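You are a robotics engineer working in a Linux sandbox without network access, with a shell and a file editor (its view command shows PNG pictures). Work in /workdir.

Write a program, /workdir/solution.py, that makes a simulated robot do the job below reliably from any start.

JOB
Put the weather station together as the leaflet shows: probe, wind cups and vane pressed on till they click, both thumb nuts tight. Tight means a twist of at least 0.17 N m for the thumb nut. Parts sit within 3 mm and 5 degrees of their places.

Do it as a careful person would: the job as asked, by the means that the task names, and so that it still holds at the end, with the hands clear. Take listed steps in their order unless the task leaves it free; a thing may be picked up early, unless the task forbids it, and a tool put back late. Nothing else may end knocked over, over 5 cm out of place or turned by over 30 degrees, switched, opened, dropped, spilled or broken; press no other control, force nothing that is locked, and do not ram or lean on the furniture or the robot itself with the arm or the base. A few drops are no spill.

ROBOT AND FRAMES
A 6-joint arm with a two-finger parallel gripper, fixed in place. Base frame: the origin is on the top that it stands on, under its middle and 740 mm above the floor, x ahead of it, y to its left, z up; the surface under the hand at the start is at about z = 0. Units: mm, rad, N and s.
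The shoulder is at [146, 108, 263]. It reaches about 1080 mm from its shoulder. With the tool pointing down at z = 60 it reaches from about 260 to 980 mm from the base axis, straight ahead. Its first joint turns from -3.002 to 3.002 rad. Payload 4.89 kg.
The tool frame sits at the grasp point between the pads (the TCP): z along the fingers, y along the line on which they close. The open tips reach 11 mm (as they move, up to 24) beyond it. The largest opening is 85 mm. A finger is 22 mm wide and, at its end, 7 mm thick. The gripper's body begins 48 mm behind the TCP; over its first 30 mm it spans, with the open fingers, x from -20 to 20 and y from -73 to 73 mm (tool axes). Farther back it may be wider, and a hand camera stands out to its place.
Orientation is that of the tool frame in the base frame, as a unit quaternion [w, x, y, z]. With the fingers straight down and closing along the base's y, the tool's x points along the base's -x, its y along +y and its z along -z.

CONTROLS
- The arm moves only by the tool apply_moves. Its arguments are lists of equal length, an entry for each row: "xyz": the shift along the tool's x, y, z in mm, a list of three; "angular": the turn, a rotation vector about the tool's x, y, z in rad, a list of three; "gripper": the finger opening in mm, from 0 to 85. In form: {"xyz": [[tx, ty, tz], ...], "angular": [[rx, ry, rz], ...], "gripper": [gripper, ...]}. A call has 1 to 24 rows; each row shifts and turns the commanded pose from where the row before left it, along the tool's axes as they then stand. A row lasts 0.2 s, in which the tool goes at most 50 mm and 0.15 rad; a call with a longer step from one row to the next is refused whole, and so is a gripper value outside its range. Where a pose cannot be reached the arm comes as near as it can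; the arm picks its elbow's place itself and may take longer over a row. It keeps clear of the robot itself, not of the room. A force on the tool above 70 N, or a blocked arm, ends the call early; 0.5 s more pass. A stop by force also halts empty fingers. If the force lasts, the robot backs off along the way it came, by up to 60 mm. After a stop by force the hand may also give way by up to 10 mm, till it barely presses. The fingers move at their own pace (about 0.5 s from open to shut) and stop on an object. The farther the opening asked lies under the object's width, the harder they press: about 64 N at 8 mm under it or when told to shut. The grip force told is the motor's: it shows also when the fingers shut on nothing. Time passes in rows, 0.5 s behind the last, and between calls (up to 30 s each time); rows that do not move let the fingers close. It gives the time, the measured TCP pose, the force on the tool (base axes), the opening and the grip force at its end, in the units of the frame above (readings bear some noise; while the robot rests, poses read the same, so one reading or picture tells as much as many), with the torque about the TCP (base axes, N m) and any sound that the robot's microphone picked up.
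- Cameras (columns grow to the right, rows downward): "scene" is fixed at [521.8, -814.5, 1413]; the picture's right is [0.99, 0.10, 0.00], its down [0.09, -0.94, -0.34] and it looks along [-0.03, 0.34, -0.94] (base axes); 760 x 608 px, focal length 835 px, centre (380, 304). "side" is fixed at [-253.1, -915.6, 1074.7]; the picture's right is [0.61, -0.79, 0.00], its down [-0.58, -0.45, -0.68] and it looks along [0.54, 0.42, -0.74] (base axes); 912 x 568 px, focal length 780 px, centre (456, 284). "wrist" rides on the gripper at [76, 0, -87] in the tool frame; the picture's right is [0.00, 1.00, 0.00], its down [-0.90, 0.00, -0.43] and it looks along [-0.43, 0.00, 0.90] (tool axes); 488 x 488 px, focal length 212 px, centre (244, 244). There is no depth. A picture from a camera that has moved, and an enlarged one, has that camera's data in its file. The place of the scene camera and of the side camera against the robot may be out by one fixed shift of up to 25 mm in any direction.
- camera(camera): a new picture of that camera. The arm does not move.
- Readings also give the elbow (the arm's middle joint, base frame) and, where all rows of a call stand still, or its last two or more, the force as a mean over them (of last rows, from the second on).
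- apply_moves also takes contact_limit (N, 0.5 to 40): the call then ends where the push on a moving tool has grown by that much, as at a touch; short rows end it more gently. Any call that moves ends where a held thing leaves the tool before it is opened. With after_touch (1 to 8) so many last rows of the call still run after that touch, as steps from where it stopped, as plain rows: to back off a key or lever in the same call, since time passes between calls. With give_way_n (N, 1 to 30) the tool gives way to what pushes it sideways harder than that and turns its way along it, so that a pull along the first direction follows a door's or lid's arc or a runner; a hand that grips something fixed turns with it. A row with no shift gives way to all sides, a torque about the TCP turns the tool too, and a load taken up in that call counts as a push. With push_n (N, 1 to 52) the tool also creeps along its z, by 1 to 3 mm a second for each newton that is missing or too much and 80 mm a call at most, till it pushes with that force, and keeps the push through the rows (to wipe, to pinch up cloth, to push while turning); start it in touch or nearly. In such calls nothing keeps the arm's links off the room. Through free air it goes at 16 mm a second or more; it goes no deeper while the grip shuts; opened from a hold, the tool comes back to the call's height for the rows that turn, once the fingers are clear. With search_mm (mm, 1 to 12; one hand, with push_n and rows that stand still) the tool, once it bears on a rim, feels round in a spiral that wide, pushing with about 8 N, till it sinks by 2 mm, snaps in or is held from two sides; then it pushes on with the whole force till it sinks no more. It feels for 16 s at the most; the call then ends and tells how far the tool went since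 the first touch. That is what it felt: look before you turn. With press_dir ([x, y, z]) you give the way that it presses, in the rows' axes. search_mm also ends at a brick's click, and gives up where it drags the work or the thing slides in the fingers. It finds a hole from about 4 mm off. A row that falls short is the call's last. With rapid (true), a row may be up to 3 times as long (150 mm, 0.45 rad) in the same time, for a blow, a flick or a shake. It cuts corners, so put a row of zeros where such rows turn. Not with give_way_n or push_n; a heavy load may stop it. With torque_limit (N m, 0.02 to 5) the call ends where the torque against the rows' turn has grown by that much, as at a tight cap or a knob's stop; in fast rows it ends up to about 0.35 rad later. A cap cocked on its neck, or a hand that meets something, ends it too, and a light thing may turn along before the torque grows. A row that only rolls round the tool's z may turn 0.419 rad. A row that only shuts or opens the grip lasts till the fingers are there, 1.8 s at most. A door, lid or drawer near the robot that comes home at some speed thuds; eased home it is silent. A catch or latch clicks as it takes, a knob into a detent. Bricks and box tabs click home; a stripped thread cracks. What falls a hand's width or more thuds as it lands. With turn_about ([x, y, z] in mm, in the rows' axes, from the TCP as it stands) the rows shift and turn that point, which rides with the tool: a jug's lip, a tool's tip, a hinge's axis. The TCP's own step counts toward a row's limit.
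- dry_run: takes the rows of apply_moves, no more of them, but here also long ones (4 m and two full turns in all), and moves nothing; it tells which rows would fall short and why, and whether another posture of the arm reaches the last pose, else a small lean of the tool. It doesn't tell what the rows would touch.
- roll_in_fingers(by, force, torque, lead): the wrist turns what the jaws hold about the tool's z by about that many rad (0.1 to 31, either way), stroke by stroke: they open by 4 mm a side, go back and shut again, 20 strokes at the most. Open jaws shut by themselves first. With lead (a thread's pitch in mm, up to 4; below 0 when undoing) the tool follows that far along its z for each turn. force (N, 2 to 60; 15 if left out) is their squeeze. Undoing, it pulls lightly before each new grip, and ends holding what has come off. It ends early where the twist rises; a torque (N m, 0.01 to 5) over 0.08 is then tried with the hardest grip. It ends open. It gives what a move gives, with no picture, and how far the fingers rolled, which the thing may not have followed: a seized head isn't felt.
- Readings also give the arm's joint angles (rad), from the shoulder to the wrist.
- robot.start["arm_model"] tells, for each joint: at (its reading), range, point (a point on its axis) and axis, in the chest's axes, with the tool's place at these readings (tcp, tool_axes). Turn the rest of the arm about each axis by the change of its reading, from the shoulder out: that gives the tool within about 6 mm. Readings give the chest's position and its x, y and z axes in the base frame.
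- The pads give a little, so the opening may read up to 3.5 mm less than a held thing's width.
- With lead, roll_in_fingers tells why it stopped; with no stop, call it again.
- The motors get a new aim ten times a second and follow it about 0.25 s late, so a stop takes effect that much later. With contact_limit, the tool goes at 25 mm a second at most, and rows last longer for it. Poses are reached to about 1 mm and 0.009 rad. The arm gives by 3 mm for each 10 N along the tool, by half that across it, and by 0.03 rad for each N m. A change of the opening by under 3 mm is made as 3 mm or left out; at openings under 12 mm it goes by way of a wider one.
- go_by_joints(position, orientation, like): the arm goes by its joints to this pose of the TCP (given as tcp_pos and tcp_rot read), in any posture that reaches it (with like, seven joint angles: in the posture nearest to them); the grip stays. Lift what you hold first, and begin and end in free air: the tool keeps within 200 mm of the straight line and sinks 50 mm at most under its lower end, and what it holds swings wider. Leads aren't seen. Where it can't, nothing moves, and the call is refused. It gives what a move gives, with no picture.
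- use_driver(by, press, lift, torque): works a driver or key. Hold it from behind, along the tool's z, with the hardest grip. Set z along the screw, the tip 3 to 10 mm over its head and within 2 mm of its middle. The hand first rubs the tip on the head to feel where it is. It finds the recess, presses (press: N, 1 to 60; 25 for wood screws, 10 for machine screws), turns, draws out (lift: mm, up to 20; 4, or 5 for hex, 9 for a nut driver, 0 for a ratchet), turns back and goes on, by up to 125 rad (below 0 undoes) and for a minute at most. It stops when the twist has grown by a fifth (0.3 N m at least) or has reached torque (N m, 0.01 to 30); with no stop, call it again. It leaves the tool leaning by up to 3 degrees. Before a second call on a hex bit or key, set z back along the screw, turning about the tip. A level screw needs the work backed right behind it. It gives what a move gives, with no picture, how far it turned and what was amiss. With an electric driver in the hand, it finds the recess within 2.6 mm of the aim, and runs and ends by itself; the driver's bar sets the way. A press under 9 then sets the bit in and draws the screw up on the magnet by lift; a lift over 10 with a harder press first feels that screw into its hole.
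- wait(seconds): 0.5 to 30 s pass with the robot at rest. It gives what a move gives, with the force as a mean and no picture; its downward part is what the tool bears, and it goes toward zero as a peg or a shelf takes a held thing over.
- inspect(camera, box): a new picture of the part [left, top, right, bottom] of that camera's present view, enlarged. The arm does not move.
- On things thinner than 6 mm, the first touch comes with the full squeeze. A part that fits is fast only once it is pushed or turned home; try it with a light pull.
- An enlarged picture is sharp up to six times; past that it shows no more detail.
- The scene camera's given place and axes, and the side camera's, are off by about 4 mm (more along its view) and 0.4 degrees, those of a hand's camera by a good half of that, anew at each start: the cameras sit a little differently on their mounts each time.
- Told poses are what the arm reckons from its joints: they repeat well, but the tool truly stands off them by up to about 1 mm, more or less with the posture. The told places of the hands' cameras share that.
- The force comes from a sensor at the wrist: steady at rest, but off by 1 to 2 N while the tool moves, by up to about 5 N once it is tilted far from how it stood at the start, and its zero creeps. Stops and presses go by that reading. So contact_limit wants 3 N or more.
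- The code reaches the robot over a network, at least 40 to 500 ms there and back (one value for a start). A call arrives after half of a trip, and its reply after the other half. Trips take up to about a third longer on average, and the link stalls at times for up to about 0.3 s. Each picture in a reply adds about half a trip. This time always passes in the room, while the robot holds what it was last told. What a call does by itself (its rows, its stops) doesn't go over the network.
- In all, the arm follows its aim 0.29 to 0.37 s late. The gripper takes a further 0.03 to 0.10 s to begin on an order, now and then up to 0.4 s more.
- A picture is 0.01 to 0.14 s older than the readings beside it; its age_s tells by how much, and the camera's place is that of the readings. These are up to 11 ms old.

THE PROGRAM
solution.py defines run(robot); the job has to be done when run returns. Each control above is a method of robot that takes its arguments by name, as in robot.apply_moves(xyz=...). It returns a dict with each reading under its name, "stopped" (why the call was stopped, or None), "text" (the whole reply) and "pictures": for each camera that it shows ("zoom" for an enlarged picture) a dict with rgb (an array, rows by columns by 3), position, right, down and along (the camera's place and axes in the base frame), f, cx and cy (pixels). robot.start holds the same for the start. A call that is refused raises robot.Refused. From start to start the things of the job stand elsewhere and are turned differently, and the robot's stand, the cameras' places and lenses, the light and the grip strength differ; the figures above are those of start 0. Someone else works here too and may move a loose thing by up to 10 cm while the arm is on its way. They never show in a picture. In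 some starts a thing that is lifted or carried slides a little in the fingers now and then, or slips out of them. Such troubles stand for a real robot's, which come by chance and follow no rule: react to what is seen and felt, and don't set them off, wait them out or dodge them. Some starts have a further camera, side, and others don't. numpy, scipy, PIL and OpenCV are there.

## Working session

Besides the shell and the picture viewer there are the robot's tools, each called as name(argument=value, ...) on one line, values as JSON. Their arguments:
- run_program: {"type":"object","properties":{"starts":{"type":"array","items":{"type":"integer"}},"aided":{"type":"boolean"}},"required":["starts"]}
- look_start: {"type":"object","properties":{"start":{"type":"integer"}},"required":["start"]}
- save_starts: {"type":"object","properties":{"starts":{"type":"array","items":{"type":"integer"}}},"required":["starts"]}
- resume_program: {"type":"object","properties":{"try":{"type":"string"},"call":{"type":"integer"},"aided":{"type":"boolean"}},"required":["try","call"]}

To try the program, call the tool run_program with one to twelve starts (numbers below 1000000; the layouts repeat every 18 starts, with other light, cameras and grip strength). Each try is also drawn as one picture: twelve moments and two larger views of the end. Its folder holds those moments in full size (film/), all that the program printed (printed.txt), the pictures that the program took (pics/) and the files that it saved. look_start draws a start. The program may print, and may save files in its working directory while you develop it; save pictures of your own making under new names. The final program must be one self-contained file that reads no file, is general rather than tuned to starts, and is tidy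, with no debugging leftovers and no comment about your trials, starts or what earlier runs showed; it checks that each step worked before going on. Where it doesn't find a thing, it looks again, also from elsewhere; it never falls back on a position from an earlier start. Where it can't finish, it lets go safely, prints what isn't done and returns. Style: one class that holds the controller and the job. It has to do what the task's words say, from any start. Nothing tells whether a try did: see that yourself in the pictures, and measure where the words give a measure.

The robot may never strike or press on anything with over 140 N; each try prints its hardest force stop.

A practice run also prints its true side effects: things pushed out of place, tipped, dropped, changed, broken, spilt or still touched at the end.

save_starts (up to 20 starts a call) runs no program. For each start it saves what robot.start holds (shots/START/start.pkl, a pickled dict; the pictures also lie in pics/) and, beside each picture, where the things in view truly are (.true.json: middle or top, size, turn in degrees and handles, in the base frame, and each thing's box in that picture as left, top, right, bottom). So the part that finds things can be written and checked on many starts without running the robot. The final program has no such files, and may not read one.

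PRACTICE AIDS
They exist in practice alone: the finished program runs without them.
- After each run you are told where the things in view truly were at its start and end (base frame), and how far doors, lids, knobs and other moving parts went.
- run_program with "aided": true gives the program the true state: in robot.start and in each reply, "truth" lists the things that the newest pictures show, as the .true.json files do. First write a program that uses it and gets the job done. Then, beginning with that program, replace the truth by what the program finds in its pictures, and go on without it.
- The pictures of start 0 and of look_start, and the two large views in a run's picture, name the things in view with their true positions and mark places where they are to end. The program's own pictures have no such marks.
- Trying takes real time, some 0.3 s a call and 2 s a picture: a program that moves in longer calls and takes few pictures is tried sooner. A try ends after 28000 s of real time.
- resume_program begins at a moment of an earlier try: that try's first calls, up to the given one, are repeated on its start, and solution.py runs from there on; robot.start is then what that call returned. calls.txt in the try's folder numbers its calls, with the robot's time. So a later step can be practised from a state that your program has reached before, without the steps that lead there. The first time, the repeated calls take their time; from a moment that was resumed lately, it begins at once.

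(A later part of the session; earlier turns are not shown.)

```bash
cd /workdir; cat dev/src/30_vision.py dev/src/40_detect.py dev/src/50_plan.py
```

```text
# ---------------------------------------------------------------- pictures and edges

def make_view(picture, fix=np.eye(4)):
    """A picture with its camera; `fix` is the camera's true pose in its told frame."""
    told = pose(picture["position"], Rotation.from_matrix(
        np.array([picture["right"], picture["down"], picture["along"]]).T).as_rotvec())
    return SimpleNamespace(rgb=np.ascontiguousarray(picture["rgb"][..., :3]), told=told, frame=told @ fix,
                           f=picture["f"], centre=np.array([picture["cx"], picture["cy"]]) - .5,
                           shown=np.ones(picture["rgb"].shape[:2], np.float32), hiders=[], slopes={})


def project(view, points, frame=None):
    local = carry(inverse(view.frame if frame is None else frame), points)
    return view.centre + view.f * local[..., :2] / np.maximum(local[..., 2:], 1)


def back_project(view, pixels, height):
    """Where the rays through these pixels meet the level plane at this height."""
    flat = (np.asarray(pixels, float) - view.centre) / view.f
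    rays = np.concatenate([flat, np.ones(flat.shape[:-1] + (1,))], -1) @ view.frame[:3, :3].T
    return view.frame[:3, 3] + rays * (height - view.frame[2, 3]) / np.minimum(rays[..., 2:], -1e-3)


def in_picture(view, pixels, border=2):
    return ((pixels >= border) & (pixels < np.array(view.rgb.shape[1::-1]) - border - 1)).all(-1)


def edge_strength(view, pixels, normals, tones, blur):
    """The step of colour across the normals at these pixels (rows: edges, columns: trial places)."""
    if blur not in view.slopes:
        image = cv2.GaussianBlur(np.sqrt(view.rgb.astype(np.float32) + 6) * 16, (0, 0), blur)
        view.slopes[blur] = [cv2.Sobel(image, cv2.CV_32F, dx, 1 - dx, ksize=1) * 1.25 * blur for dx in (1, 0)]
    maps = pixels.astype(np.float32)
    normals = normals.astype(np.float32)
    step = sum(cv2.remap(slope, maps, None, cv2.INTER_LINEAR) * normals[..., i, None]
               for i, slope in enumerate(view.slopes[blur]))
    signed = np.maximum(-tones[:, None] * step.mean(-1), 0)
    return np.where(tones[:, None] == 0, np.sqrt((step ** 2).mean(-1)), signed)


def visible_edges(view, solids, frame):
    """The edge samples of a shape that the view shows, with their pixels and normals there."""
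    eye = carry(inverse(frame), view.frame[:3, 3])
    rows = edges_of(solids, eye)
    index = np.flatnonzero(in_picture(view, project(view, carry(frame, rows[:, :3])), 4))
    index = index[in_sight(rows[index, :3], eye, solids)]
    index = index[in_sight(carry(frame, rows[index, :3]), view.frame[:3, 3], view.hiders, 1.)]
    rows = rows[index]
    pixels, ahead, outward = (project(view, carry(frame, rows[:, :3] + .2 * shift))
                              for shift in (0, rows[:, 3:6], rows[:, 6:9]))
    normals = unit((ahead - pixels)[:, ::-1] * (1, -1))
    normals *= np.where((normals * (outward - pixels)).sum(1) < 0, -1, 1)[:, None]
    scale = view.f / norm(rows[:, :3] - eye)
    return SimpleNamespace(points=rows[:, :3], tones=rows[:, 9], pixels=pixels, normals=normals, scale=scale,
                           index=index, eye=eye)


def match_edges(view, solids, frame, reach):
    """Moves each visible edge sample to the best colour step within `reach` mm across it."""
    seen = visible_edges(view, solids, frame)
    seen.weight = np.zeros(len(seen.points))
    if len(seen.points):
        span = max(3, int(reach * np.median(seen.scale) + 1.5))
        offsets = np.arange(-span, span + 1.)
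        trial = seen.pixels[:, None] + seen.normals[:, None] * offsets[:, None]
        step = edge_strength(view, trial, seen.normals[:, None], seen.tones, 1.2)
        peak = (step[:, 1:-1] >= step[:, :-2]) & (step[:, 1:-1] > step[:, 2:])
        merit = peak * np.sqrt(step[:, 1:-1]) * np.exp(-.6 * (offsets[1:-1] / span) ** 2)
        best, row = merit.argmax(1) + 1, np.arange(len(step))
        left, middle, right = step[row, best - 1], step[row, best], step[row, best + 1]
        shift = offsets[best] + np.clip(.5 * (left - right) / np.minimum(left - 2 * middle + right, -1e-6), -1, 1)
        seen.pixels = seen.pixels + seen.normals * shift[:, None]
        seen.weight = peak[row, best - 1] * np.clip((middle - 3) / 22, 0, 1)
    return seen


def fit_edges(views, solids, locate, spread, slack):
    """Fits parameters, zero at first and good to `spread`, to the edges in the views.

    locate(parameters, view) gives the poses of the shape and of the camera; at first the edges lie within
    `slack` mm of their places. Returns the parameters and the share of the edges that were found in place.
    """
    spread = np.array(spread, float)
    guess, share = np.zeros(len(spread)), 0.
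    for reach in np.geomspace(1.3 * slack, .5, 4 + int(np.log2(slack))):
        matches = []
        for view in views:
            frame, camera = locate(guess * spread, view)
            matches.append(match_edges(altered(view, frame=camera), solids, frame, reach))
        weight = np.concatenate([seen.weight for seen in matches])
        if (weight > 0).sum() < 12:
            return guess * spread, 0.

        def misses(values):
            out = []
            for each, seen in zip(views, matches):
                shape, camera = locate(values * spread, each)
                off = project(each, carry(shape, seen.points), camera) - seen.pixels
                out.append((off * seen.normals).sum(1) / seen.scale)
            return np.concatenate(out)

        miss, grain = misses(guess), 1 / np.concatenate([seen.scale for seen in matches])
        slope = np.array([misses(guess + 1e-3 * way) - miss for way in np.eye(len(guess))]).T * 1e3
        step = np.zeros(len(guess))
        for width in reach * np.array([1, .6, .4, .3, .25, .25]):
            trust = weight / (1 + ((miss + slope @ step) / np.maximum(width, grain / 2)) ** 2) ** 2 / .3 ** 2
            matrix = slope.T @ (trust[:, None] * slope) + np.eye(len(guess))
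            step = -np.linalg.solve(matrix, slope.T @ (trust * miss) + guess)
        guess = guess + step
        share = np.mean((weight > .1) & (np.abs(miss + slope @ step) < np.maximum(.3, grain)))
    return guess * spread, share


# ---------------------------------------------------------------- finding things by colour and outline

def blank_out(view, solids=(), spheres=()):
    """Marks the pixels that these solids and balls cover as showing nothing of use."""
    for ball in spheres:
        depth = (ball[:3] - view.frame[:3, 3]) @ view.frame[:3, 2]
        if depth > ball[3]:
            cv2.circle(view.shown, tuple(project(view, ball[:3]).astype(int)), int(ball[3] * view.f / depth), 0, -1)
    for body in solids:
        points = corners(body)
        depths = carry(inverse(view.frame), points)[:, 2:] - 30
        ahead = depths[:, 0] > 0
        if ahead.any():
            shares = depths[ahead, None] / (depths[ahead, None] - depths[~ahead])
            cuts = points[ahead, None] + shares * (points[~ahead] - points[ahead, None])
            pixels = project(view, np.vstack([points[ahead], cuts.reshape(-1, 3)]))
            cv2.fillConvexPoly(view.shown, cv2.convexHull(pixels.astype(np.int32)), 0)


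def colour_maps(view):
    """Which pixels have each of the parts' colours, judged against the blue table round them."""
    image = cv2.GaussianBlur(view.rgb.astype(np.float32), (0, 0), .6) + 6
    red, green, blue = cv2.split(image)
    warmth, hue = (red - blue) / (red + blue), (green - blue) / np.maximum(red - blue, 1)
    bare = (warmth < -.16) & (blue > green) & (view.shown > 0)
    if bare.mean() < .01:
        bare = warmth <= np.percentile(warmth, 5)
    bare &= blue > .6 * np.percentile(blue[bare], 60)
    usual = np.median(image[bare], 0)
    for _ in range(3):
        weight = bare.astype(np.float32)
        table = ((cv2.blur(image * weight[..., None], (81, 81)) + .02 * usual)
                 / (cv2.blur(weight, (81, 81))[..., None] + .02))
        redder, greener, light = cv2.split(image / table)
        tint = np.log(redder / light)
        bare = (tint < .14) & (warmth < -.08) & (light > .65) & (view.shown > 0)
    grey = (warmth > -.22) & (warmth < .07) & (tint > .17)
    white = grey & (greener > 1.15)
    black = (light < .52) & (warmth < .1) & (red < .42 * table[..., 2])
    maps = {"shown": view.shown > 0, "table": (tint < .2) & (warmth < -.08) & ~black, "black": black, "white": white,
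            "collar": white, "dark": ~white & (light < .9), "bore": ~white & (light < .7),
            "paper": grey & (red > .42 * table[..., 2]),
            "steel": (warmth < .1) & (tint > .15), "cell": ~white & (warmth < -.08),
            "red": (warmth > .12) & (hue < .17), "orange": (warmth > .06) & (hue > .17) & (hue < .62),
            "brass": (warmth > .045) & (hue > .55) & (hue < 1.6)}
    return {name: mask * view.shown for name, mask in maps.items()}


def overhead(view, maps, centre, radius, pixel):
    """The colour maps as a camera at the same place would see them looking straight down."""
    eye = view.frame[:3, 3]
    size = int(2 * radius / pixel)
    top = SimpleNamespace(frame=pose(eye, X * PI), f=eye[2] / pixel, pixel=pixel,
                          centre=size / 2 + (eye[:2] - centre[:2]) * (1, -1) / pixel)
    ground = back_project(top, np.stack(np.meshgrid(np.arange(size), np.arange(size)), -1), 0)
    source = project(view, ground).astype(np.float32)
    blur = max(.3, .4 * pixel * view.f / norm(eye - centre))
    top.maps = {name: cv2.remap(cv2.GaussianBlur(mask, (0, 0), blur), source, None, cv2.INTER_LINEAR)
                for name, mask in maps.items()}
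    return top


def template(top, kind, frame):
    """The regions of each colour that a part covers, and the table round it; with their upper left pixel."""
    shape = PARTS[kind].shape
    hulls = carry(frame, PARTS[kind].hulls)
    outlines = project(top, hulls)
    ring = int(np.clip(PARTS[kind].radius / 7, 7, 30) / top.pixel)
    low = np.floor(outlines.min((0, 1))).astype(int) - ring - 2
    high = np.ceil(outlines.max((0, 1))).astype(int) + ring + 3
    names = sorted({body.colour for body in shape if body.colour})
    canvas = np.zeros(np.minimum(high - low, 400)[::-1], np.uint8)
    for k in np.argsort(hulls[..., 2].max(1).round(1), kind="stable"):
        label = 2 + names.index(shape[k].colour) if shape[k].colour else 1
        cv2.fillConvexPoly(canvas, cv2.convexHull(((outlines[k] - low) * 16).astype(np.int32)), label, shift=4)
    away = cv2.distanceTransform((canvas == 0).astype(np.uint8), cv2.DIST_L2, 3)
    regions = {name: canvas == 2 + k for k, name in enumerate(names)}
    regions["table"] = (away > 0) & (away <= ring)
    return {name: mask.astype(np.float32) for name, mask in regions.items() if mask.any()}, low


def slide_template(top, kind, frame, reach):
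    """The best score of a part shifted by up to `reach` mm on the table, and its pose there."""
    regions, low = template(top, kind, frame)
    colour, span = PARTS[kind].colour, int(reach / top.pixel) + 1
    if colour not in regions or "table" not in regions:
        return 0., frame
    size = tuple(int(n) + 2 * span for n in regions["table"].shape[::-1])

    def share(name, region):
        window = cv2.warpAffine(top.maps[name], np.c_[np.eye(2), span - low], size)
        return np.clip(cv2.matchTemplate(window, region, cv2.TM_CCORR) / region.sum(), 0, 1)

    ring = regions.pop("table")
    shown = np.maximum(share("shown", ring), .5)
    score = np.minimum(share("table", ring) / shown / .6, 1) * np.maximum(1 - share(colour, ring) / shown, 0) ** 1.5
    for name, region in regions.items():
        shown = share("shown", region)
        agrees = share(name, region) / np.maximum(shown, .6)
        score = score * (agrees * (.85 + .15 * shown) if name == colour else .3 + .7 * agrees)
    row, column = np.unravel_index(score.argmax(), score.shape)
    shift = np.array([column - span, span - row, 0]) * top.pixel
    return score[row, column], pose(shift * (1 - carry(frame, PARTS[kind].middle)[2] / top.frame[2, 3])) @ frame


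def seeds(top, kind, count, least_shown):
    """Places where the part's colour is dense and there is table round it, as far as that is shown."""
    model = PARTS[kind]
    size = int(model.radius / top.pixel) | 1
    lure = cv2.GaussianBlur(top.maps[model.colour], (0, 0), size / 2.5)
    table, shown = (cv2.blur(top.maps[name], (3 * size, 3 * size)) for name in ("table", "shown"))
    lure *= (table / np.maximum(shown, least_shown)) ** (1 if kind == "leaflet" else 3)
    for _ in range(count):
        _, best, _, spot = cv2.minMaxLoc(lure)
        if best < .012:
            return
        yield back_project(top, spot, carry(model.rests[0], model.middle)[2])
        cv2.circle(lure, spot, size, 0, -1)


def best_pose(top, kind, rests, spot, suits):
    """The score and pose of the best way in which a part can lie near this spot."""
    model = PARTS[kind]

    def turned(frame, angle):
        pivot = pose(carry(frame, model.middle))
        return pivot @ spin(Z, angle) @ inverse(pivot) @ frame

    def best_of(frames, reach):
        return max((slide_template(top, kind, frame, reach) for frame in frames if suits(frame)),
                   key=lambda result: result[0], default=(0, None))

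    frames = []
    for rest in rests:
        start = pose(spot * (1, 1, 0)) @ centred(model, rest)
        period = model.period if abs(rest[2, 2]) > .99 else 2 * PI
        frames += [turned(start, angle) for angle in np.arange(0, max(period, .1), PI / 12)]
    score, frame = best_of(frames, .6 * model.radius)
    for step in (.09, .03):
        if score > .2 and len(frames) > 1:
            score, frame = best_of([turned(frame, k * step) for k in range(-2, 3)], 2 * step * model.radius)
    return score, frame


def outline(view, thing):
    """The pixels that a thing covers in a view."""
    mask = np.zeros(view.shown.shape, np.uint8)
    for body, points in zip(PARTS[thing.kind].shape, project(view, carry(thing.frame, PARTS[thing.kind].hulls))):
        if body.colour:
            cv2.fillConvexPoly(mask, cv2.convexHull(points.round().astype(np.int32)), 1)
    return mask > 0


def detect(view, kinds, centre, radius, suits=lambda frame: True, fallen=None, floor=0):
    """The things of these kinds that a view shows within `radius` of a point, best first.

    They stand at the height `floor`; above the table, any other colour counts as their ground.
    """
    maps, tops, found, kept = colour_maps(view), {}, [], []
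    view = altered(view, frame=raised(view.frame, -floor))
    if floor > ALOFT:
        maps["table"] = maps["shown"] - maps[PARTS[fallen].colour]
    for kind in kinds:
        pixel = {"leaflet": 8, "station": 4}.get(kind, 2.5 if PARTS[kind].radius > 40 else 1.5)
        if pixel not in tops:
            tops[pixel] = overhead(view, maps, centre, radius + 50 * pixel, pixel)
        rests = PARTS[kind].rests + PARTS[kind].falls * (kind == fallen)
        for spot in seeds(tops[pixel], kind, 14 if kind in ("probe", fallen) else 9, .2 if kind == fallen else 1):
            if norm((spot - centre)[:2]) < radius + PARTS[kind].radius:
                score, frame = best_pose(tops[pixel], kind, rests, spot, suits)
                if .25 < score < .6:
                    again = best_pose(tops[pixel], kind, rests, carry(frame, PARTS[kind].middle), suits)
                    score, frame = again if again[0] > score + .1 else (score, frame)
                if score > .38:
                    found.append(thing_at(kind, frame, score))
    claimed = np.zeros(view.shown.shape, bool)
    for thing in sorted(found, key=lambda thing: -thing.score):
        mask = outline(view, thing)
        if (mask & claimed).sum() < .15 * mask.sum():
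            claimed |= mask
            kept.append(thing)
    return [altered(thing, frame=raised(thing.frame, floor))
            for thing in kept if norm((middle_of(thing) - centre)[:2]) < radius]


def cone_share(view, frame):
    """How much of its cone's rim a funnel in this pose shows through its mouth; None if it is not looked into."""
    seen = match_edges(view, [CONE_RIM], frame, 1)
    entries = seen.eye + (seen.points - seen.eye) * (seen.eye[2] - PARTS["funnel"].top) / (seen.eye[2] - CONE_RIM.z[0])
    inside = norm(entries[:, :2]) < CONE_RIM.r[0] - 2.5
    return np.mean(seen.weight[inside] > .1) if inside.sum() > 7 else None


# ---------------------------------------------------------------- ways of taking and viewing things

LEANING = 1.2


def grasps(thing, floor, firm):
    """The tool poses from which the fingers can take a thing where it lies, with a cost for each.

    The pads reach past the axis of a lying thing; for a firm grasp they reach well past it,
    and they take a plate by its middle only.
    """
    model, lying = PARTS[thing.kind], lean_of(thing.frame) > 1
    sides, degrees, pinch = np.arange(24) * PI / 12, [0, 6, 12, 18, 25, 32], model.pinch
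    if lean_of(thing.frame) > 2:
        sides, degrees, pinch = sides[::2], [125, 132, 139, 146, 156, 168, 180], min(pinch, 14)
    elif lying:
        sides, degrees = np.arange(48) * PI / 24, [30, 37, 44, 51, 58, 75, 90, 105, 125, 135]
    shifts = (0, 30, -30) if model.period == PI and not firm else (0,)
    if model.period == PI:
        sides = (PI / 2, -PI / 2)
    tips = [(x, y * (model.width / 2 + 12), tip_reach(model.width)) for x in (-11, 11) for y in (-1, 1)]
    leans = np.unique(wrap(np.radians([*degrees, *np.negative(degrees)])).round(4))
    for side, lean, shift in product(sides, leans, shifts):
        tool = thing.frame @ pose((0, shift, pinch), Z * side) @ spin(Y, lean) @ DOWN
        tool = backed(tool, tip_reach(model.width) - model.bite)
        slant, roll = PI - lean_of(tool), abs(tool[2, 1])
        if slant > 1 or roll > .52:
            continue
        up = unit(Z - tool[2, 1] * tool[:3, 1])
        tool = pose(up * max(0, floor + 1.2 - carry(tool, tips)[:, 2].min()) / up[2]) @ tool
        depth = ((carry(thing.frame, Z * pinch) - carry(tool, tips)) @ up).max()
        if lying and depth > (3.5 if firm else 1):
            yield tool, 2 * roll + slant ** 2 + max(0, 6 - depth) / 2 + abs(shift) / 5
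        elif not lying and carry(inverse(thing.frame) @ tool, tips)[:, 2].min() < pinch + 5:
            yield tool, 2 * roll + 6 * slant ** 2 + abs(shift) / 5


def landings(thing, floor):
    """The poses in which a fallen thing may lie, on any side, level or propped up, with a handicap for the latter."""
    model, frames = PARTS[thing.kind], [thing.frame]
    for rest in model.rests + model.falls:
        spot = pose(np.append(middle_of(thing)[:2], floor), Z * (yaw_of(thing.frame) - yaw_of(rest)))
        if abs(rest[2, 2]) > .9:
            leans = np.array([0 * X, X * .12, X * -.12, X * .25, X * -.25, Y * .25, Y * -.25, Y * .5, Y * -.5])
            frames += [grounded(model, spot @ centred(model, rest) @ pose(turn=lean), floor) for lean in leans]
        else:
            frames += [spot @ spin(Z, k * PI / 6) @ centred(model, rest) for k in range(1 if model.period else 12)]
    return [(frame, .12 * askew(frame)) for frame in frames]


def ways_to_lie(model, fallen, righted):
    """The poses in which a part may be left on the table, with a cost for each.

    One that has fallen upside down is left leaning, so that it tips over the right way, or else as it is.
    """
    rests = [(rest, 0) for rest in model.rests]
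    for fall in model.falls if fallen else ():
        if lean_of(fall) < 2:
            rests.append((fall, 0))
        else:
            rests += [(grounded(model, spin(X, LEANING), drop), drop / 10) for drop in (0, 25)]
            rests += [] if righted else [(fall, 18)]
    return rests


def fingertip_poses(point):
    """Tool poses in which the lowest edge of the shut fingers touches a point, with a cost for each."""
    outward = unit((point - SHOULDER) * (1, 1, 0))
    for lean, yaw in product(np.arange(-4, 5) * .2, np.arctan2(outward[1], outward[0]) + np.arange(4) * PI / 2):
        facing = spin(np.cross(outward, Z), lean) @ spin(Z, yaw) @ DOWN
        tips = carry(facing, list(product((-11, 11), (-7, 7), [tip_reach(0)])))
        yield pose(point - tips[tips[:, 2] < tips[:, 2].min() + .1].mean(0)) @ facing, 3 * abs(lean)


def facing_point(facing, target, distance):
    """The tool pose, turned as `facing`, whose camera sees the target from this distance, clear of the fingers."""
    return pose(target - carry(facing @ CAMERA, unit(np.array([0, -.32, 1])) * distance)) @ facing


def viewpoints(target, distance):
    """Tool poses from which the hand camera looks down at a point, with a cost for each."""
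    across = np.cross(unit((target - SHOULDER) * (1, 1, 0)), Z)
    for lean in [across * angle for angle in (0, .25, -.25, .5, -.5, .75)] + [*COMPASS * .8]:
        for yaw in np.arange(12) * PI / 6:
            yield facing_point(pose(turn=lean) @ spin(Z, yaw) @ DOWN, target, distance), 4 * norm(lean)


def lifted(tool, height, outward):
    """The joints for this pose raised to a height and moved outward, or as near to that as the arm reaches."""
    way = unit((tool[:3, 3] - SHOULDER) * (1, 1, 0))
    for shift in (0, -40, 40, -80, 80, -130, 130, -200, -280, -400):
        joints = joints_for(pose(way * (outward + shift) + Z * max(0, height - tool[2, 3])) @ tool)
        if joints is not None and joints[1] > -.38:
            return joints
    return None


def detours(start, goal, load):
    """Lists of stops, as joint angles, on ways from one tool pose to another; those that keep a load low come first."""
    if load and norm((goal - start)[:2, 3]) > 170:
        low, high = (carry(tool @ load.frame, PARTS[load.kind].points)[:, 2].min() for tool in (start, goal))
        if high - low > 50:
            besides = sorted((pose(way * 130) @ goal for way in COMPASS), key=lambda tool: apart(tool, start))
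            for beside in besides[:6]:
                yield [joints_for(raised(beside, low - high)), joints_for(beside)]
    for outward, height in product((0, 130, -130), (0, 130, 180, 230, 290, 350, 430)):
        yield [lifted(start, height, outward), lifted(goal, height, outward)]


def sweep(stops):
    """Joint angles in small steps along straight lines in joint space, pausing at each stop."""
    path = [stops[0]]
    for start, end in zip(stops, stops[1:]):
        if np.abs(end - start).max() > .008:
            count = max(np.abs(end - start).max() / .11, apart(links(start)[-1], links(end)[-1]) / 32)
            path += [*np.linspace(start, end, int(count) + 2)[1:], end]
    return path + [stops[-1]]


def strain(joints):
    """A cost for postures near the ends of the arm's reach or of its joints' ranges."""
    if joints is None or abs(joints[4] - PI / 2) > 1.25 or joints[1] < -.38:
        return 99
    lift, elbow, roll = joints[1], joints[2], abs(joints[5])
    return 3 * max(0, .5 - elbow) + 8 * max(0, -.05 - lift) + .04 * roll ** 2 + 2 * max(0, roll - 2.7)


def remoteness(point):
    """A cost for places far from the middle of the arm's reach."""
    return abs(norm((point - SHOULDER)[:2]) - 600) / 100


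def aside(leaflet):
    """The way along the leaflet that leads away from the robot."""
    return leaflet.frame[:3, 0] * np.sign(leaflet.frame[:3, 0] @ (leaflet.frame[:3, 3] - SHOULDER))


def crowding(gap):
    """A cost for passing things closely."""
    return 99 if gap < 1.5 else .15 * max(0, 8 - gap) + .6 * max(0, 4 - gap)
```

```bash
cd /workdir; sed -n 1,400p dev/src/60_ctrl.py
```

```text
# ---------------------------------------------------------------- the controller

APPROACH, SAFE_HEIGHT, WIDE_OPEN, WORK_RADIUS = 45, 400, 85, 780
NUT_TORQUE, THREAD_PITCH, PRESS_FORCE = .26, 1, 52
MOST_LEAN = (.05, .05, .075)
SOCKET_PLAY = np.vstack([COMPASS[::4] * .02, COMPASS[::2] * .05, COMPASS * .085, COMPASS * .12])
PIN_PLAY = np.outer(np.arange(-15, 16) * .07, Z)
FIXED, CONVINCING, CERTAIN = 1e-5, .36, .5
STATION_SHIFT, MOST_SLANT = 42, 1.74
SLIPPED = "it has slipped out of the fingers"


class Assembler:
    """Drives the robot through the job. A step that goes wrong raises RuntimeError and is tried anew."""

    def __init__(self, robot):
        self.robot, self.done = robot, 0
        self.troubles = (RuntimeError, ValueError, robot.Refused)
        self.clicked = self.leaflet_measured = self.sparing_leaflet = self.station_first = False
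        self.note(robot.start)
        self.opening = WIDE_OPEN
        self.lenses = {name: make_view(robot.start["pictures"][name]) for name in ("wrist", "scene")}
        self.mount = inverse(self.tool) @ self.lenses["wrist"].told
        self.fixes = {name: np.eye(4) for name in self.lenses}
        self.station = self.leaflet = self.leaflet_home = self.held = self.overview = self.fallen = None
        self.station_shift = np.zeros(3)
        self.things, self.fitted, self.bearings, self.mishaps, self.leads = [], [], [], [], []

    # ------------------------------------------------------------ moving

    def note(self, reply):
        self.tool = pose(reply["tcp_pos"], Rotation.from_quat(np.roll(reply["tcp_rot"], -1)).as_rotvec())
        self.joints = np.delete(reply["joint angles"], 2)
        self.width, self.force = reply["gripper_width"], np.array(reply["ft_force"])
        self.clicked |= any(sound in str(reply.get("heard")) for sound in ("snap", "click"))
        return reply

    def send(self, *poses, **options):
        """Moves the tool along straight lines through these poses; tells whether a touch ended the move."""
        path = [self.tool]
        for goal in poses:
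            start = path[-1]
            count = int(max(apart(start, goal) / 45, norm(turn_of(inverse(start) @ goal)) / .14)) + 1
            path += [between(start, goal, (k + 1) / count) for k in range(count)]
        rows = [inverse(a) @ b for a, b in zip(path, path[1:])]
        for first in range(0, len(rows), 24):
            batch = rows[first:first + 24]
            reply = self.note(self.robot.apply_moves(
                xyz=[row[:3, 3].round(3).tolist() for row in batch],
                angular=[turn_of(row).round(5).tolist() for row in batch],
                gripper=[float(self.opening)] * len(batch), **options))
            if reply["stopped"]:
                if "contact_limit" in options and "as much as was asked" in reply["stopped"]:
                    return True
                if "left the tool" in reply["stopped"]:
                    raise RuntimeError(SLIPPED)
                self.mishaps.append(path[-1])
                raise RuntimeError("the arm was stopped on its way")
        return False

    def settle(self, goal, tolerance=.35):
        """Corrects the tool's pose until it reads as the goal."""
        for _ in range(5):
            miss = self.tool[:3, 3] - goal[:3, 3]
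            if norm(miss * (1, 1, .4)) < tolerance and norm(turn_of(inverse(goal) @ self.tool)) < .008:
                return
            self.send(goal, goal)

    def set_fingers(self, opening):
        if opening != self.opening:
            self.opening = opening
            self.send(*[self.tool] * 4)

    def held_thing(self):
        return thing_at(self.held.kind, self.tool @ self.held.frame)

    def table(self):
        """The height of the table top as the arm reckons it."""
        return self.station.frame[2, 3] if self.station else 0

    def built(self):
        """The station with what is fitted to it."""
        if not self.station:
            return []
        return [self.station] + [thing_at(each.kind, self.station.frame @ each.frame) for each in self.fitted]

    def railing(self):
        return placed(self.leaflet.frame, RAILING) if self.leaflet else []

    def obstacles(self, without=None):
        loose = [thing for thing in self.things if thing is not without]
        solids = STAND + self.railing() + shape_of(*self.built(), *loose)
        return solids + (grown(shape_of(self.leaflet), 3) if self.leaflet else [])

    def room(self, path, opening, solids, load=None, margins=None):
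        """The narrowest gap that the hand, its load and the arm leave at these joint angles."""
        if any(joints is None for joints in path):
            return -99.
        hand = hand_balls(round(opening))
        if load:
            hand = np.vstack([hand, dots(load) + (0, 0, 0, 1)])
        spheres = np.vstack([np.vstack([moved(links(joints)[-1], hand) + (0, 0, 0, margin),
                                        arm_balls(joints) + (0, 0, 0, margin / 2)])
                             for joints, margin in zip(path, margins or [0] * len(path))])
        heights = spheres[:, 2] - spheres[:, 3] - self.table()
        return min(clearance(spheres, solids), heights[(spheres[:, 3] > 7) | (heights < 0)].min())

    def route(self, goal):
        """Joint angles along a free way to the goal, as low as may be, or None."""
        end, solids, opening = joints_for(goal), self.obstacles(), self.width
        if self.room([end], opening, solids, self.held) < 1:
            return None
        least = min(1, self.room([self.joints], opening, solids, self.held) - 2)
        for berth, stops in product((18, 5), detours(self.tool, goal, self.held)):
            if any(joints is None for joints in stops):
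                continue
            path = sweep([self.joints, *stops, end])
            tools = [links(joints)[-1] for joints in path]
            margins = [berth * min(1, apart(tool, tools[0]) / 90, apart(tool, goal) / 90) for tool in tools]
            if self.room(path, opening, solids, self.held, margins) > least:
                return path
        return None

    def travel(self, goal):
        """Goes to the goal through free air; tells whether there was a way."""
        path = self.route(goal)
        if path is None:
            return False
        model_error = self.tool[:3, 3] - links(self.joints)[-1][:3, 3]
        tools = [pose(model_error * (1 - k / len(path))) @ links(joints)[-1] for k, joints in enumerate(path)]
        if self.leaflet and shoulder_gap([joints[0] for joints in path], shape_of(self.leaflet)) < 0:
            if self.sparing_leaflet:
                return False
            self.leaflet_measured = False
        self.send(*tools[1:], goal)
        if apart(self.tool, goal) > 12:
            self.mishaps.append(goal)
            raise RuntimeError("the arm did not get where it was sent")
        return True

    def wariness(self, tool):
        """A cost for tool poses like those in which something has gone wrong."""
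        return sum(2 for bad in self.mishaps if apart(tool, bad) < 70 and norm(turn_of(inverse(bad) @ tool)) < .3)

    def travel_to_any(self, choices, suits=lambda goal: True):
        """Goes to the cheapest of these (pose, cost) choices that suits and can be reached."""
        ranked = []
        for goal, cost in choices:
            if (joints := joints_for(goal)) is not None:
                way = np.abs(joints - self.joints)[[0, 3, 4, 5]].sum() / 3
                ranked.append((cost + way + strain(joints) + self.wariness(goal), goal))
        goals = (goal for cost, goal in sorted(ranked, key=lambda each: each[0]) if cost < 99 and suits(goal))
        return any(map(self.travel, islice(goals, 30)))

    # ------------------------------------------------------------ looking

    def look(self, camera="wrist", points=None):
        """A new picture, enlarged round these points if any are given, with the robot marked in it."""
        if points is None:
            picture = self.robot.camera(camera=camera)["pictures"][camera]
        else:
            lens = self.lenses[camera]
            pixels = project(lens, points, self.tool @ self.mount @ self.fixes[camera])
            limit = np.array(lens.rgb.shape[1::-1])
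            size = int(np.clip(np.ptp(pixels, axis=0).max() + 14, limit.max() / 6 + 1, limit.min()))
            corner = np.clip((pixels.min(0) + pixels.max(0) - size) / 2, 0, limit - size).astype(int)
            picture = self.robot.inspect(camera=camera, box=np.r_[corner, corner + size].tolist())["pictures"]["zoom"]
        view = make_view(picture, self.fixes[camera])
        view.hiders = placed(self.tool, hand_shape(self.width))
        if camera == "wrist":
            blank_out(view, view.hiders)
        else:
            body = np.vstack([arm_balls(self.joints), moved(self.tool, hand_balls(WIDE_OPEN))])
            blank_out(view, STAND, body + (0, 0, 0, 14 if self.station else 26))
        return view

    def view_from(self, choices, suits=lambda tool: True):
        """Goes to one of these (pose, cost) choices at which the fingers are free to open and to shut."""
        solids, hand = self.obstacles(), np.vstack([hand_balls(opening) for opening in (0, 40, WIDE_OPEN)])
        return self.travel_to_any(choices, lambda tool: suits(tool) and clearance(moved(tool, hand), solids) > 8)

    def look_down_at(self, point, distance, past=(), suits=lambda eye: True):
        """Takes the hand camera to where it sees a point past the stand, the leaflet and these things, if it can."""
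        hiders = STAND + shape_of(*past, *([self.leaflet] if self.leaflet else []))

        def unhidden(tool):
            eye = carry(tool, CAMERA[:3, 3])
            return suits(eye) and clearance(balls(point, eye, (3, 30), 80), hiders) > 0

        return self.view_from(viewpoints(point, distance), unhidden)

    def look_closely(self, thing):
        return self.look("wrist", carry(thing.frame, PARTS[thing.kind].points))

    def measure(self, thing, views, slack, turning=True):
        """Refines where a thing stands, known to `slack` mm; tells whether the views show it there."""
        others = [each for each in self.built() + self.things if apart(each.frame, thing.frame) > .01]
        others = shape_of(*others, *([self.held_thing()] if self.held else []))
        model, pivot, start = PARTS[thing.kind], pose(middle_of(thing)), thing.frame
        spread = (slack, slack, FIXED, FIXED, FIXED)
        if thing.kind == "vane" and lean_of(start) > 1:
            spread = (slack, slack, .15, .04, .04)
        elif askew(start):
            pivot, spread = pose(start[:3, 3]), slack * np.array([.5, .5, FIXED, .025, .025])

        def posed(values):
            frame = nudged(start, pivot, values)
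            return grounded(model, frame, lowest(model, start)) if askew(start) else frame

        values, thing.score = fit_edges([altered(view, hiders=view.hiders + others) for view in views], model.shape,
                                        lambda v, seen: (posed(v), seen.frame),
                                        (*spread, slack / model.radius if turning else FIXED), slack)
        if thing.score > CONVINCING:
            thing.frame = posed(values)
        return thing.score > CONVINCING

    def measure_among(self, thing, views, starts, slack):
        """Measures a thing from these (pose, handicap) starts and keeps the best; tells whether that convinces."""
        results = []
        for start, handicap in starts:
            thing.frame = start
            self.measure(thing, views, slack)
            results.append((thing.score - handicap, thing.score, thing.frame))
        _, thing.score, thing.frame = max(results, key=lambda result: result[0])
        return thing.score > CONVINCING

    def measure_fallen(self, thing):
        """Finds out from two sides how a thing has landed; tells whether that is certain."""
        views, floor = [self.look_closely(thing)], foot_of(thing)[2]
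        if self.view_from(each for each in viewpoints(middle_of(thing), 210) if lean_of(each[0]) < PI - .45):
            views.append(self.look_closely(thing))
        for slack in (5, 2):
            self.measure_among(thing, views, landings(thing, floor), slack)
        return thing.score > CERTAIN

    def find_mouth(self, funnel):
        """Looks into a fallen funnel, whose ends are alike from outside, and corrects which way round it is."""
        top = PARTS["funnel"].top
        others = [each for each in self.built() + self.things if each.kind != "funnel"]

        def evidence(frame):
            mouth, share = carry(frame, Z * top), None
            if self.look_down_at(mouth, 190, others, lambda eye: .55 < unit(eye - mouth) @ frame[:3, 2] < .92):
                share = cone_share(self.look_closely(funnel), frame)
            return .12 if share is None else share

        funnel.frame = max((funnel.frame, funnel.frame @ overturned(top)), key=evidence)

    def update_things(self, view, centre, radius):
        """Replaces what is known of the loose things round a point by what this view shows."""
        blank_out(view, shape_of(*self.built()) + (shape_of(self.leaflet)[:1] if self.leaflet else []))
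        kinds = sorted({"holder", *(step.kind for step in STEPS[self.done:])})
        found = [thing for thing in detect(view, kinds, centre, radius, fallen=self.fallen, floor=self.table())
                 if clearance(dots(thing), self.railing()) > 0]
        bare = colour_maps(view)["table"] > 0

        def superseded(old):
            covered = outline(view, old)
            return (covered.any() and bare[covered].mean() > .6) or any(
                (covered & outline(view, new)).sum() > .25 * covered.sum() > 0 for new in found)

        self.things = [old for old in self.things if old.kind in kinds and not superseded(old)] + found
        return found

    def survey(self):
        """Puts a scene picture together from two with the arm in different places."""
        if self.tool[2, 3] < 150:
            self.travel_to_any((raised(self.tool, height), -height / 100) for height in (100, 200))
        view = self.look("scene")
        if not self.bearings:
            sighted = detect(view, ["station", "plate", "vane", "funnel", "wheel"], SHOULDER * (1, 1, 0), 1050)
            self.bearings = [np.arctan2(*(middle_of(each) - SHOULDER)[1::-1]) for each in sighted if each.score > .55]
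            self.bearings = self.bearings or [self.joints[0] + .3]
        asides = []
        for bearing in np.linspace(min(self.bearings), max(self.bearings), 7):
            goal = spin(Z, bearing) @ pose((440, 0, SAFE_HEIGHT)) @ DOWN
            goal[:2, 3] += SHOULDER[:2]
            if (joints := joints_for(goal)) is not None:
                trial = altered(view, shown=np.ones_like(view.shown))
                blank_out(trial, spheres=arm_balls(joints) + (0, 0, 0, 30))
                asides.append((goal, 400 * np.mean((trial.shown + view.shown) == 0)))
        self.travel_to_any(asides)
        second = self.look("scene")
        view.rgb = np.where(second.shown[..., None] > 0, second.rgb, view.rgb)
        view.shown, view.hiders = np.maximum(view.shown, second.shown), []
        view.bare = colour_maps(view)["table"] > 0
        self.overview = view
        return view

    def find_station(self):
        """Finds the station in the scene camera, then measures it with the hand camera."""
        self.station = None
        for _ in range(3):
            view = self.survey()
            for rough in detect(view, ["station"], SHOULDER * (1, 1, 0), 1050)[:2]:
                self.leaflet = self.leaflet or self.find_leaflet(view, rough)
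                if self.look_down_at(middle_of(rough), 400):
                    close = self.look()
                    for station in detect(close, ["station"], middle_of(rough), 130)[:1]:
                        if self.measure(station, [close], 5):
                            self.station = station
                            return rough
        raise RuntimeError("the station is not to be seen")

    @staticmethod
    def find_leaflet(view, station):
        view = altered(view, shown=view.shown.copy())
        blank_out(view, shape_of(station))

        def faces_station(frame):
            away = (frame[:3, 3] - middle_of(station))[:2]
            return norm(away) > 140 and unit(away) @ frame[:2, 1] > .7

        best = None
        for leaflet in detect(view, ["leaflet"], middle_of(station), 540, faces_station):
            start = leaflet.frame
            values, share = fit_edges([view], PARTS["leaflet"].shape,
                                      lambda v, seen: (nudged(start, start, v), seen.frame),
                                      (15, 15, 1, 1e-3, 1e-3, .1), 16)
            if not best or leaflet.score + share > best.score:
                best = thing_at("leaflet", nudged(start, start, values) if share > .3 else start, leaflet.score + share)
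        return best

    def check_leaflet(self):
        """Measures the leaflet with the hand camera, since the arm passes closely over it; tells whether it could."""
        known, seen, self.leaflet_measured = self.leaflet, None, True
        if known and self.look_down_at(carry(known.frame, (0, -70, 190)), 400):
            view = self.look()
            along = known.frame[:3, 0]
            found = detect(view, ["leaflet"], middle_of(known), 150, lambda frame: frame[:3, 0] @ along > .8)
            seen = next((each for each in found + [known] if self.measure(each, [view], 12)), None)
        self.leaflet, self.leaflet_measured = seen or known, True
        return seen is not None

    def slide_leaflet(self, goal):
        """Takes the leaflet by its upper edge and slides it to a place."""
        if self.leaflet_home is None:
            self.leaflet_home = self.leaflet.frame[:3, 3]
        edge = self.leaflet.frame @ BOARD @ pose((0, 156, -1.5))
        self.slide(self.leaflet, [edge @ pose(X * along, X * PI / 2) @ spin(Y, lean) @ spin(Z, turn)
                                  for along, lean, turn in product((0, 60), (0, .4, -.4), (0, PI))],
                   44, (goal - self.leaflet.frame[:3, 3]) * (1, 1, 0))
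        if not self.check_leaflet() or norm((goal - self.leaflet.frame[:3, 3])[:2]) > 15:
            raise RuntimeError("the leaflet did not go where it was slid")

    def clear_shoulder(self):
        """Slides the leaflet aside, for the time being, if the shoulder's housing would sweep it off."""
        def gap(shift):
            return shoulder_gap(np.arange(-2, 1.2, .04), placed(pose(shift), shape_of(self.leaflet)))

        view = self.look("scene")
        for rough in detect(view, ["station"], SHOULDER * (1, 1, 0), 1050)[:1]:
            self.leaflet = self.find_leaflet(view, rough)
        self.sparing_leaflet = True
        with suppress(*self.troubles):
            if self.leaflet and gap(0 * X) < 15 and self.check_leaflet() and gap(0 * X) < -4:
                far = next((far for far in range(15, 120, 5) if gap(aside(self.leaflet) * far) > 12), 120)
                self.slide_leaflet(self.leaflet.frame[:3, 3] + aside(self.leaflet) * far)
        self.sparing_leaflet = False
        self.leaflet = self.leaflet if self.leaflet_measured else None

    def calibrate(self):
        """Measures the station, and the hand camera's true place on the gripper, in views from all sides."""
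        views, start = [], self.station.frame
        first = yaw_of(self.tool @ DOWN) + self.joints[5]
        for x, turn, lean in ((40, 2.4, 0), (40, 1.6, .6), (SPEED_X + 20, .8, 0), (40, .8, 0), (40, 0, .6),
                              (VANE_X - 20, -.8, 0), (40, -.8, 0), (40, -1.6, .6), (40, -2.4, 0)):
            points = carry(start, list(product((x - 75, x + 75), (-45, 45), (50, ROD_TOP))))
            facing = spin(Z, first + turn) @ spin(Y, -lean) @ DOWN
            if any(self.travel(facing_point(facing, points.mean(0), distance)) for distance in (215, 260)):
                views.append(self.look("wrist", points))
                views[-1].hiders += shape_of(*self.built()[1:])
        if len(views) < 3:
            raise RuntimeError("the hand cannot get round the station")
        values, share = fit_edges(views, PARTS["station"].shape,
                                  lambda v, seen: (nudged(start, start, v), seen.told @ pose(v[6:9], v[9:])),
                                  (4, 4, 2, FIXED, FIXED, .02, 2.5, 2.5, 4, .005, .005, .005), 6)
        if share < CONVINCING:
            raise RuntimeError("the views of the station do not agree")
        self.station.frame, self.fixes["wrist"] = nudged(start, start, values), pose(values[6:9], values[9:])

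    def register_overview(self, rough):
        """Corrects the scene camera's place so that it shows the station where it truly is."""
        view = self.overview
        start = pose((middle_of(self.station) - middle_of(rough)) * (1, 1, 0)) @ view.frame
        values, share = fit_edges([view], PARTS["station"].shape, lambda v, seen: (self.station.frame, pose(v) @ start),
                                  (4, 4, 12), 6)
        view.frame = pose(values) @ start if share > .3 else start
        self.fixes["scene"] = inverse(view.told) @ view.frame

    def take_stock(self):
        """Measures the station and the cameras, and notes the loose things; tells whether it could."""
        try:
            rough = self.find_station()
            self.calibrate()
        except self.troubles as error:
            print(f"station: {error}")
            return False
```

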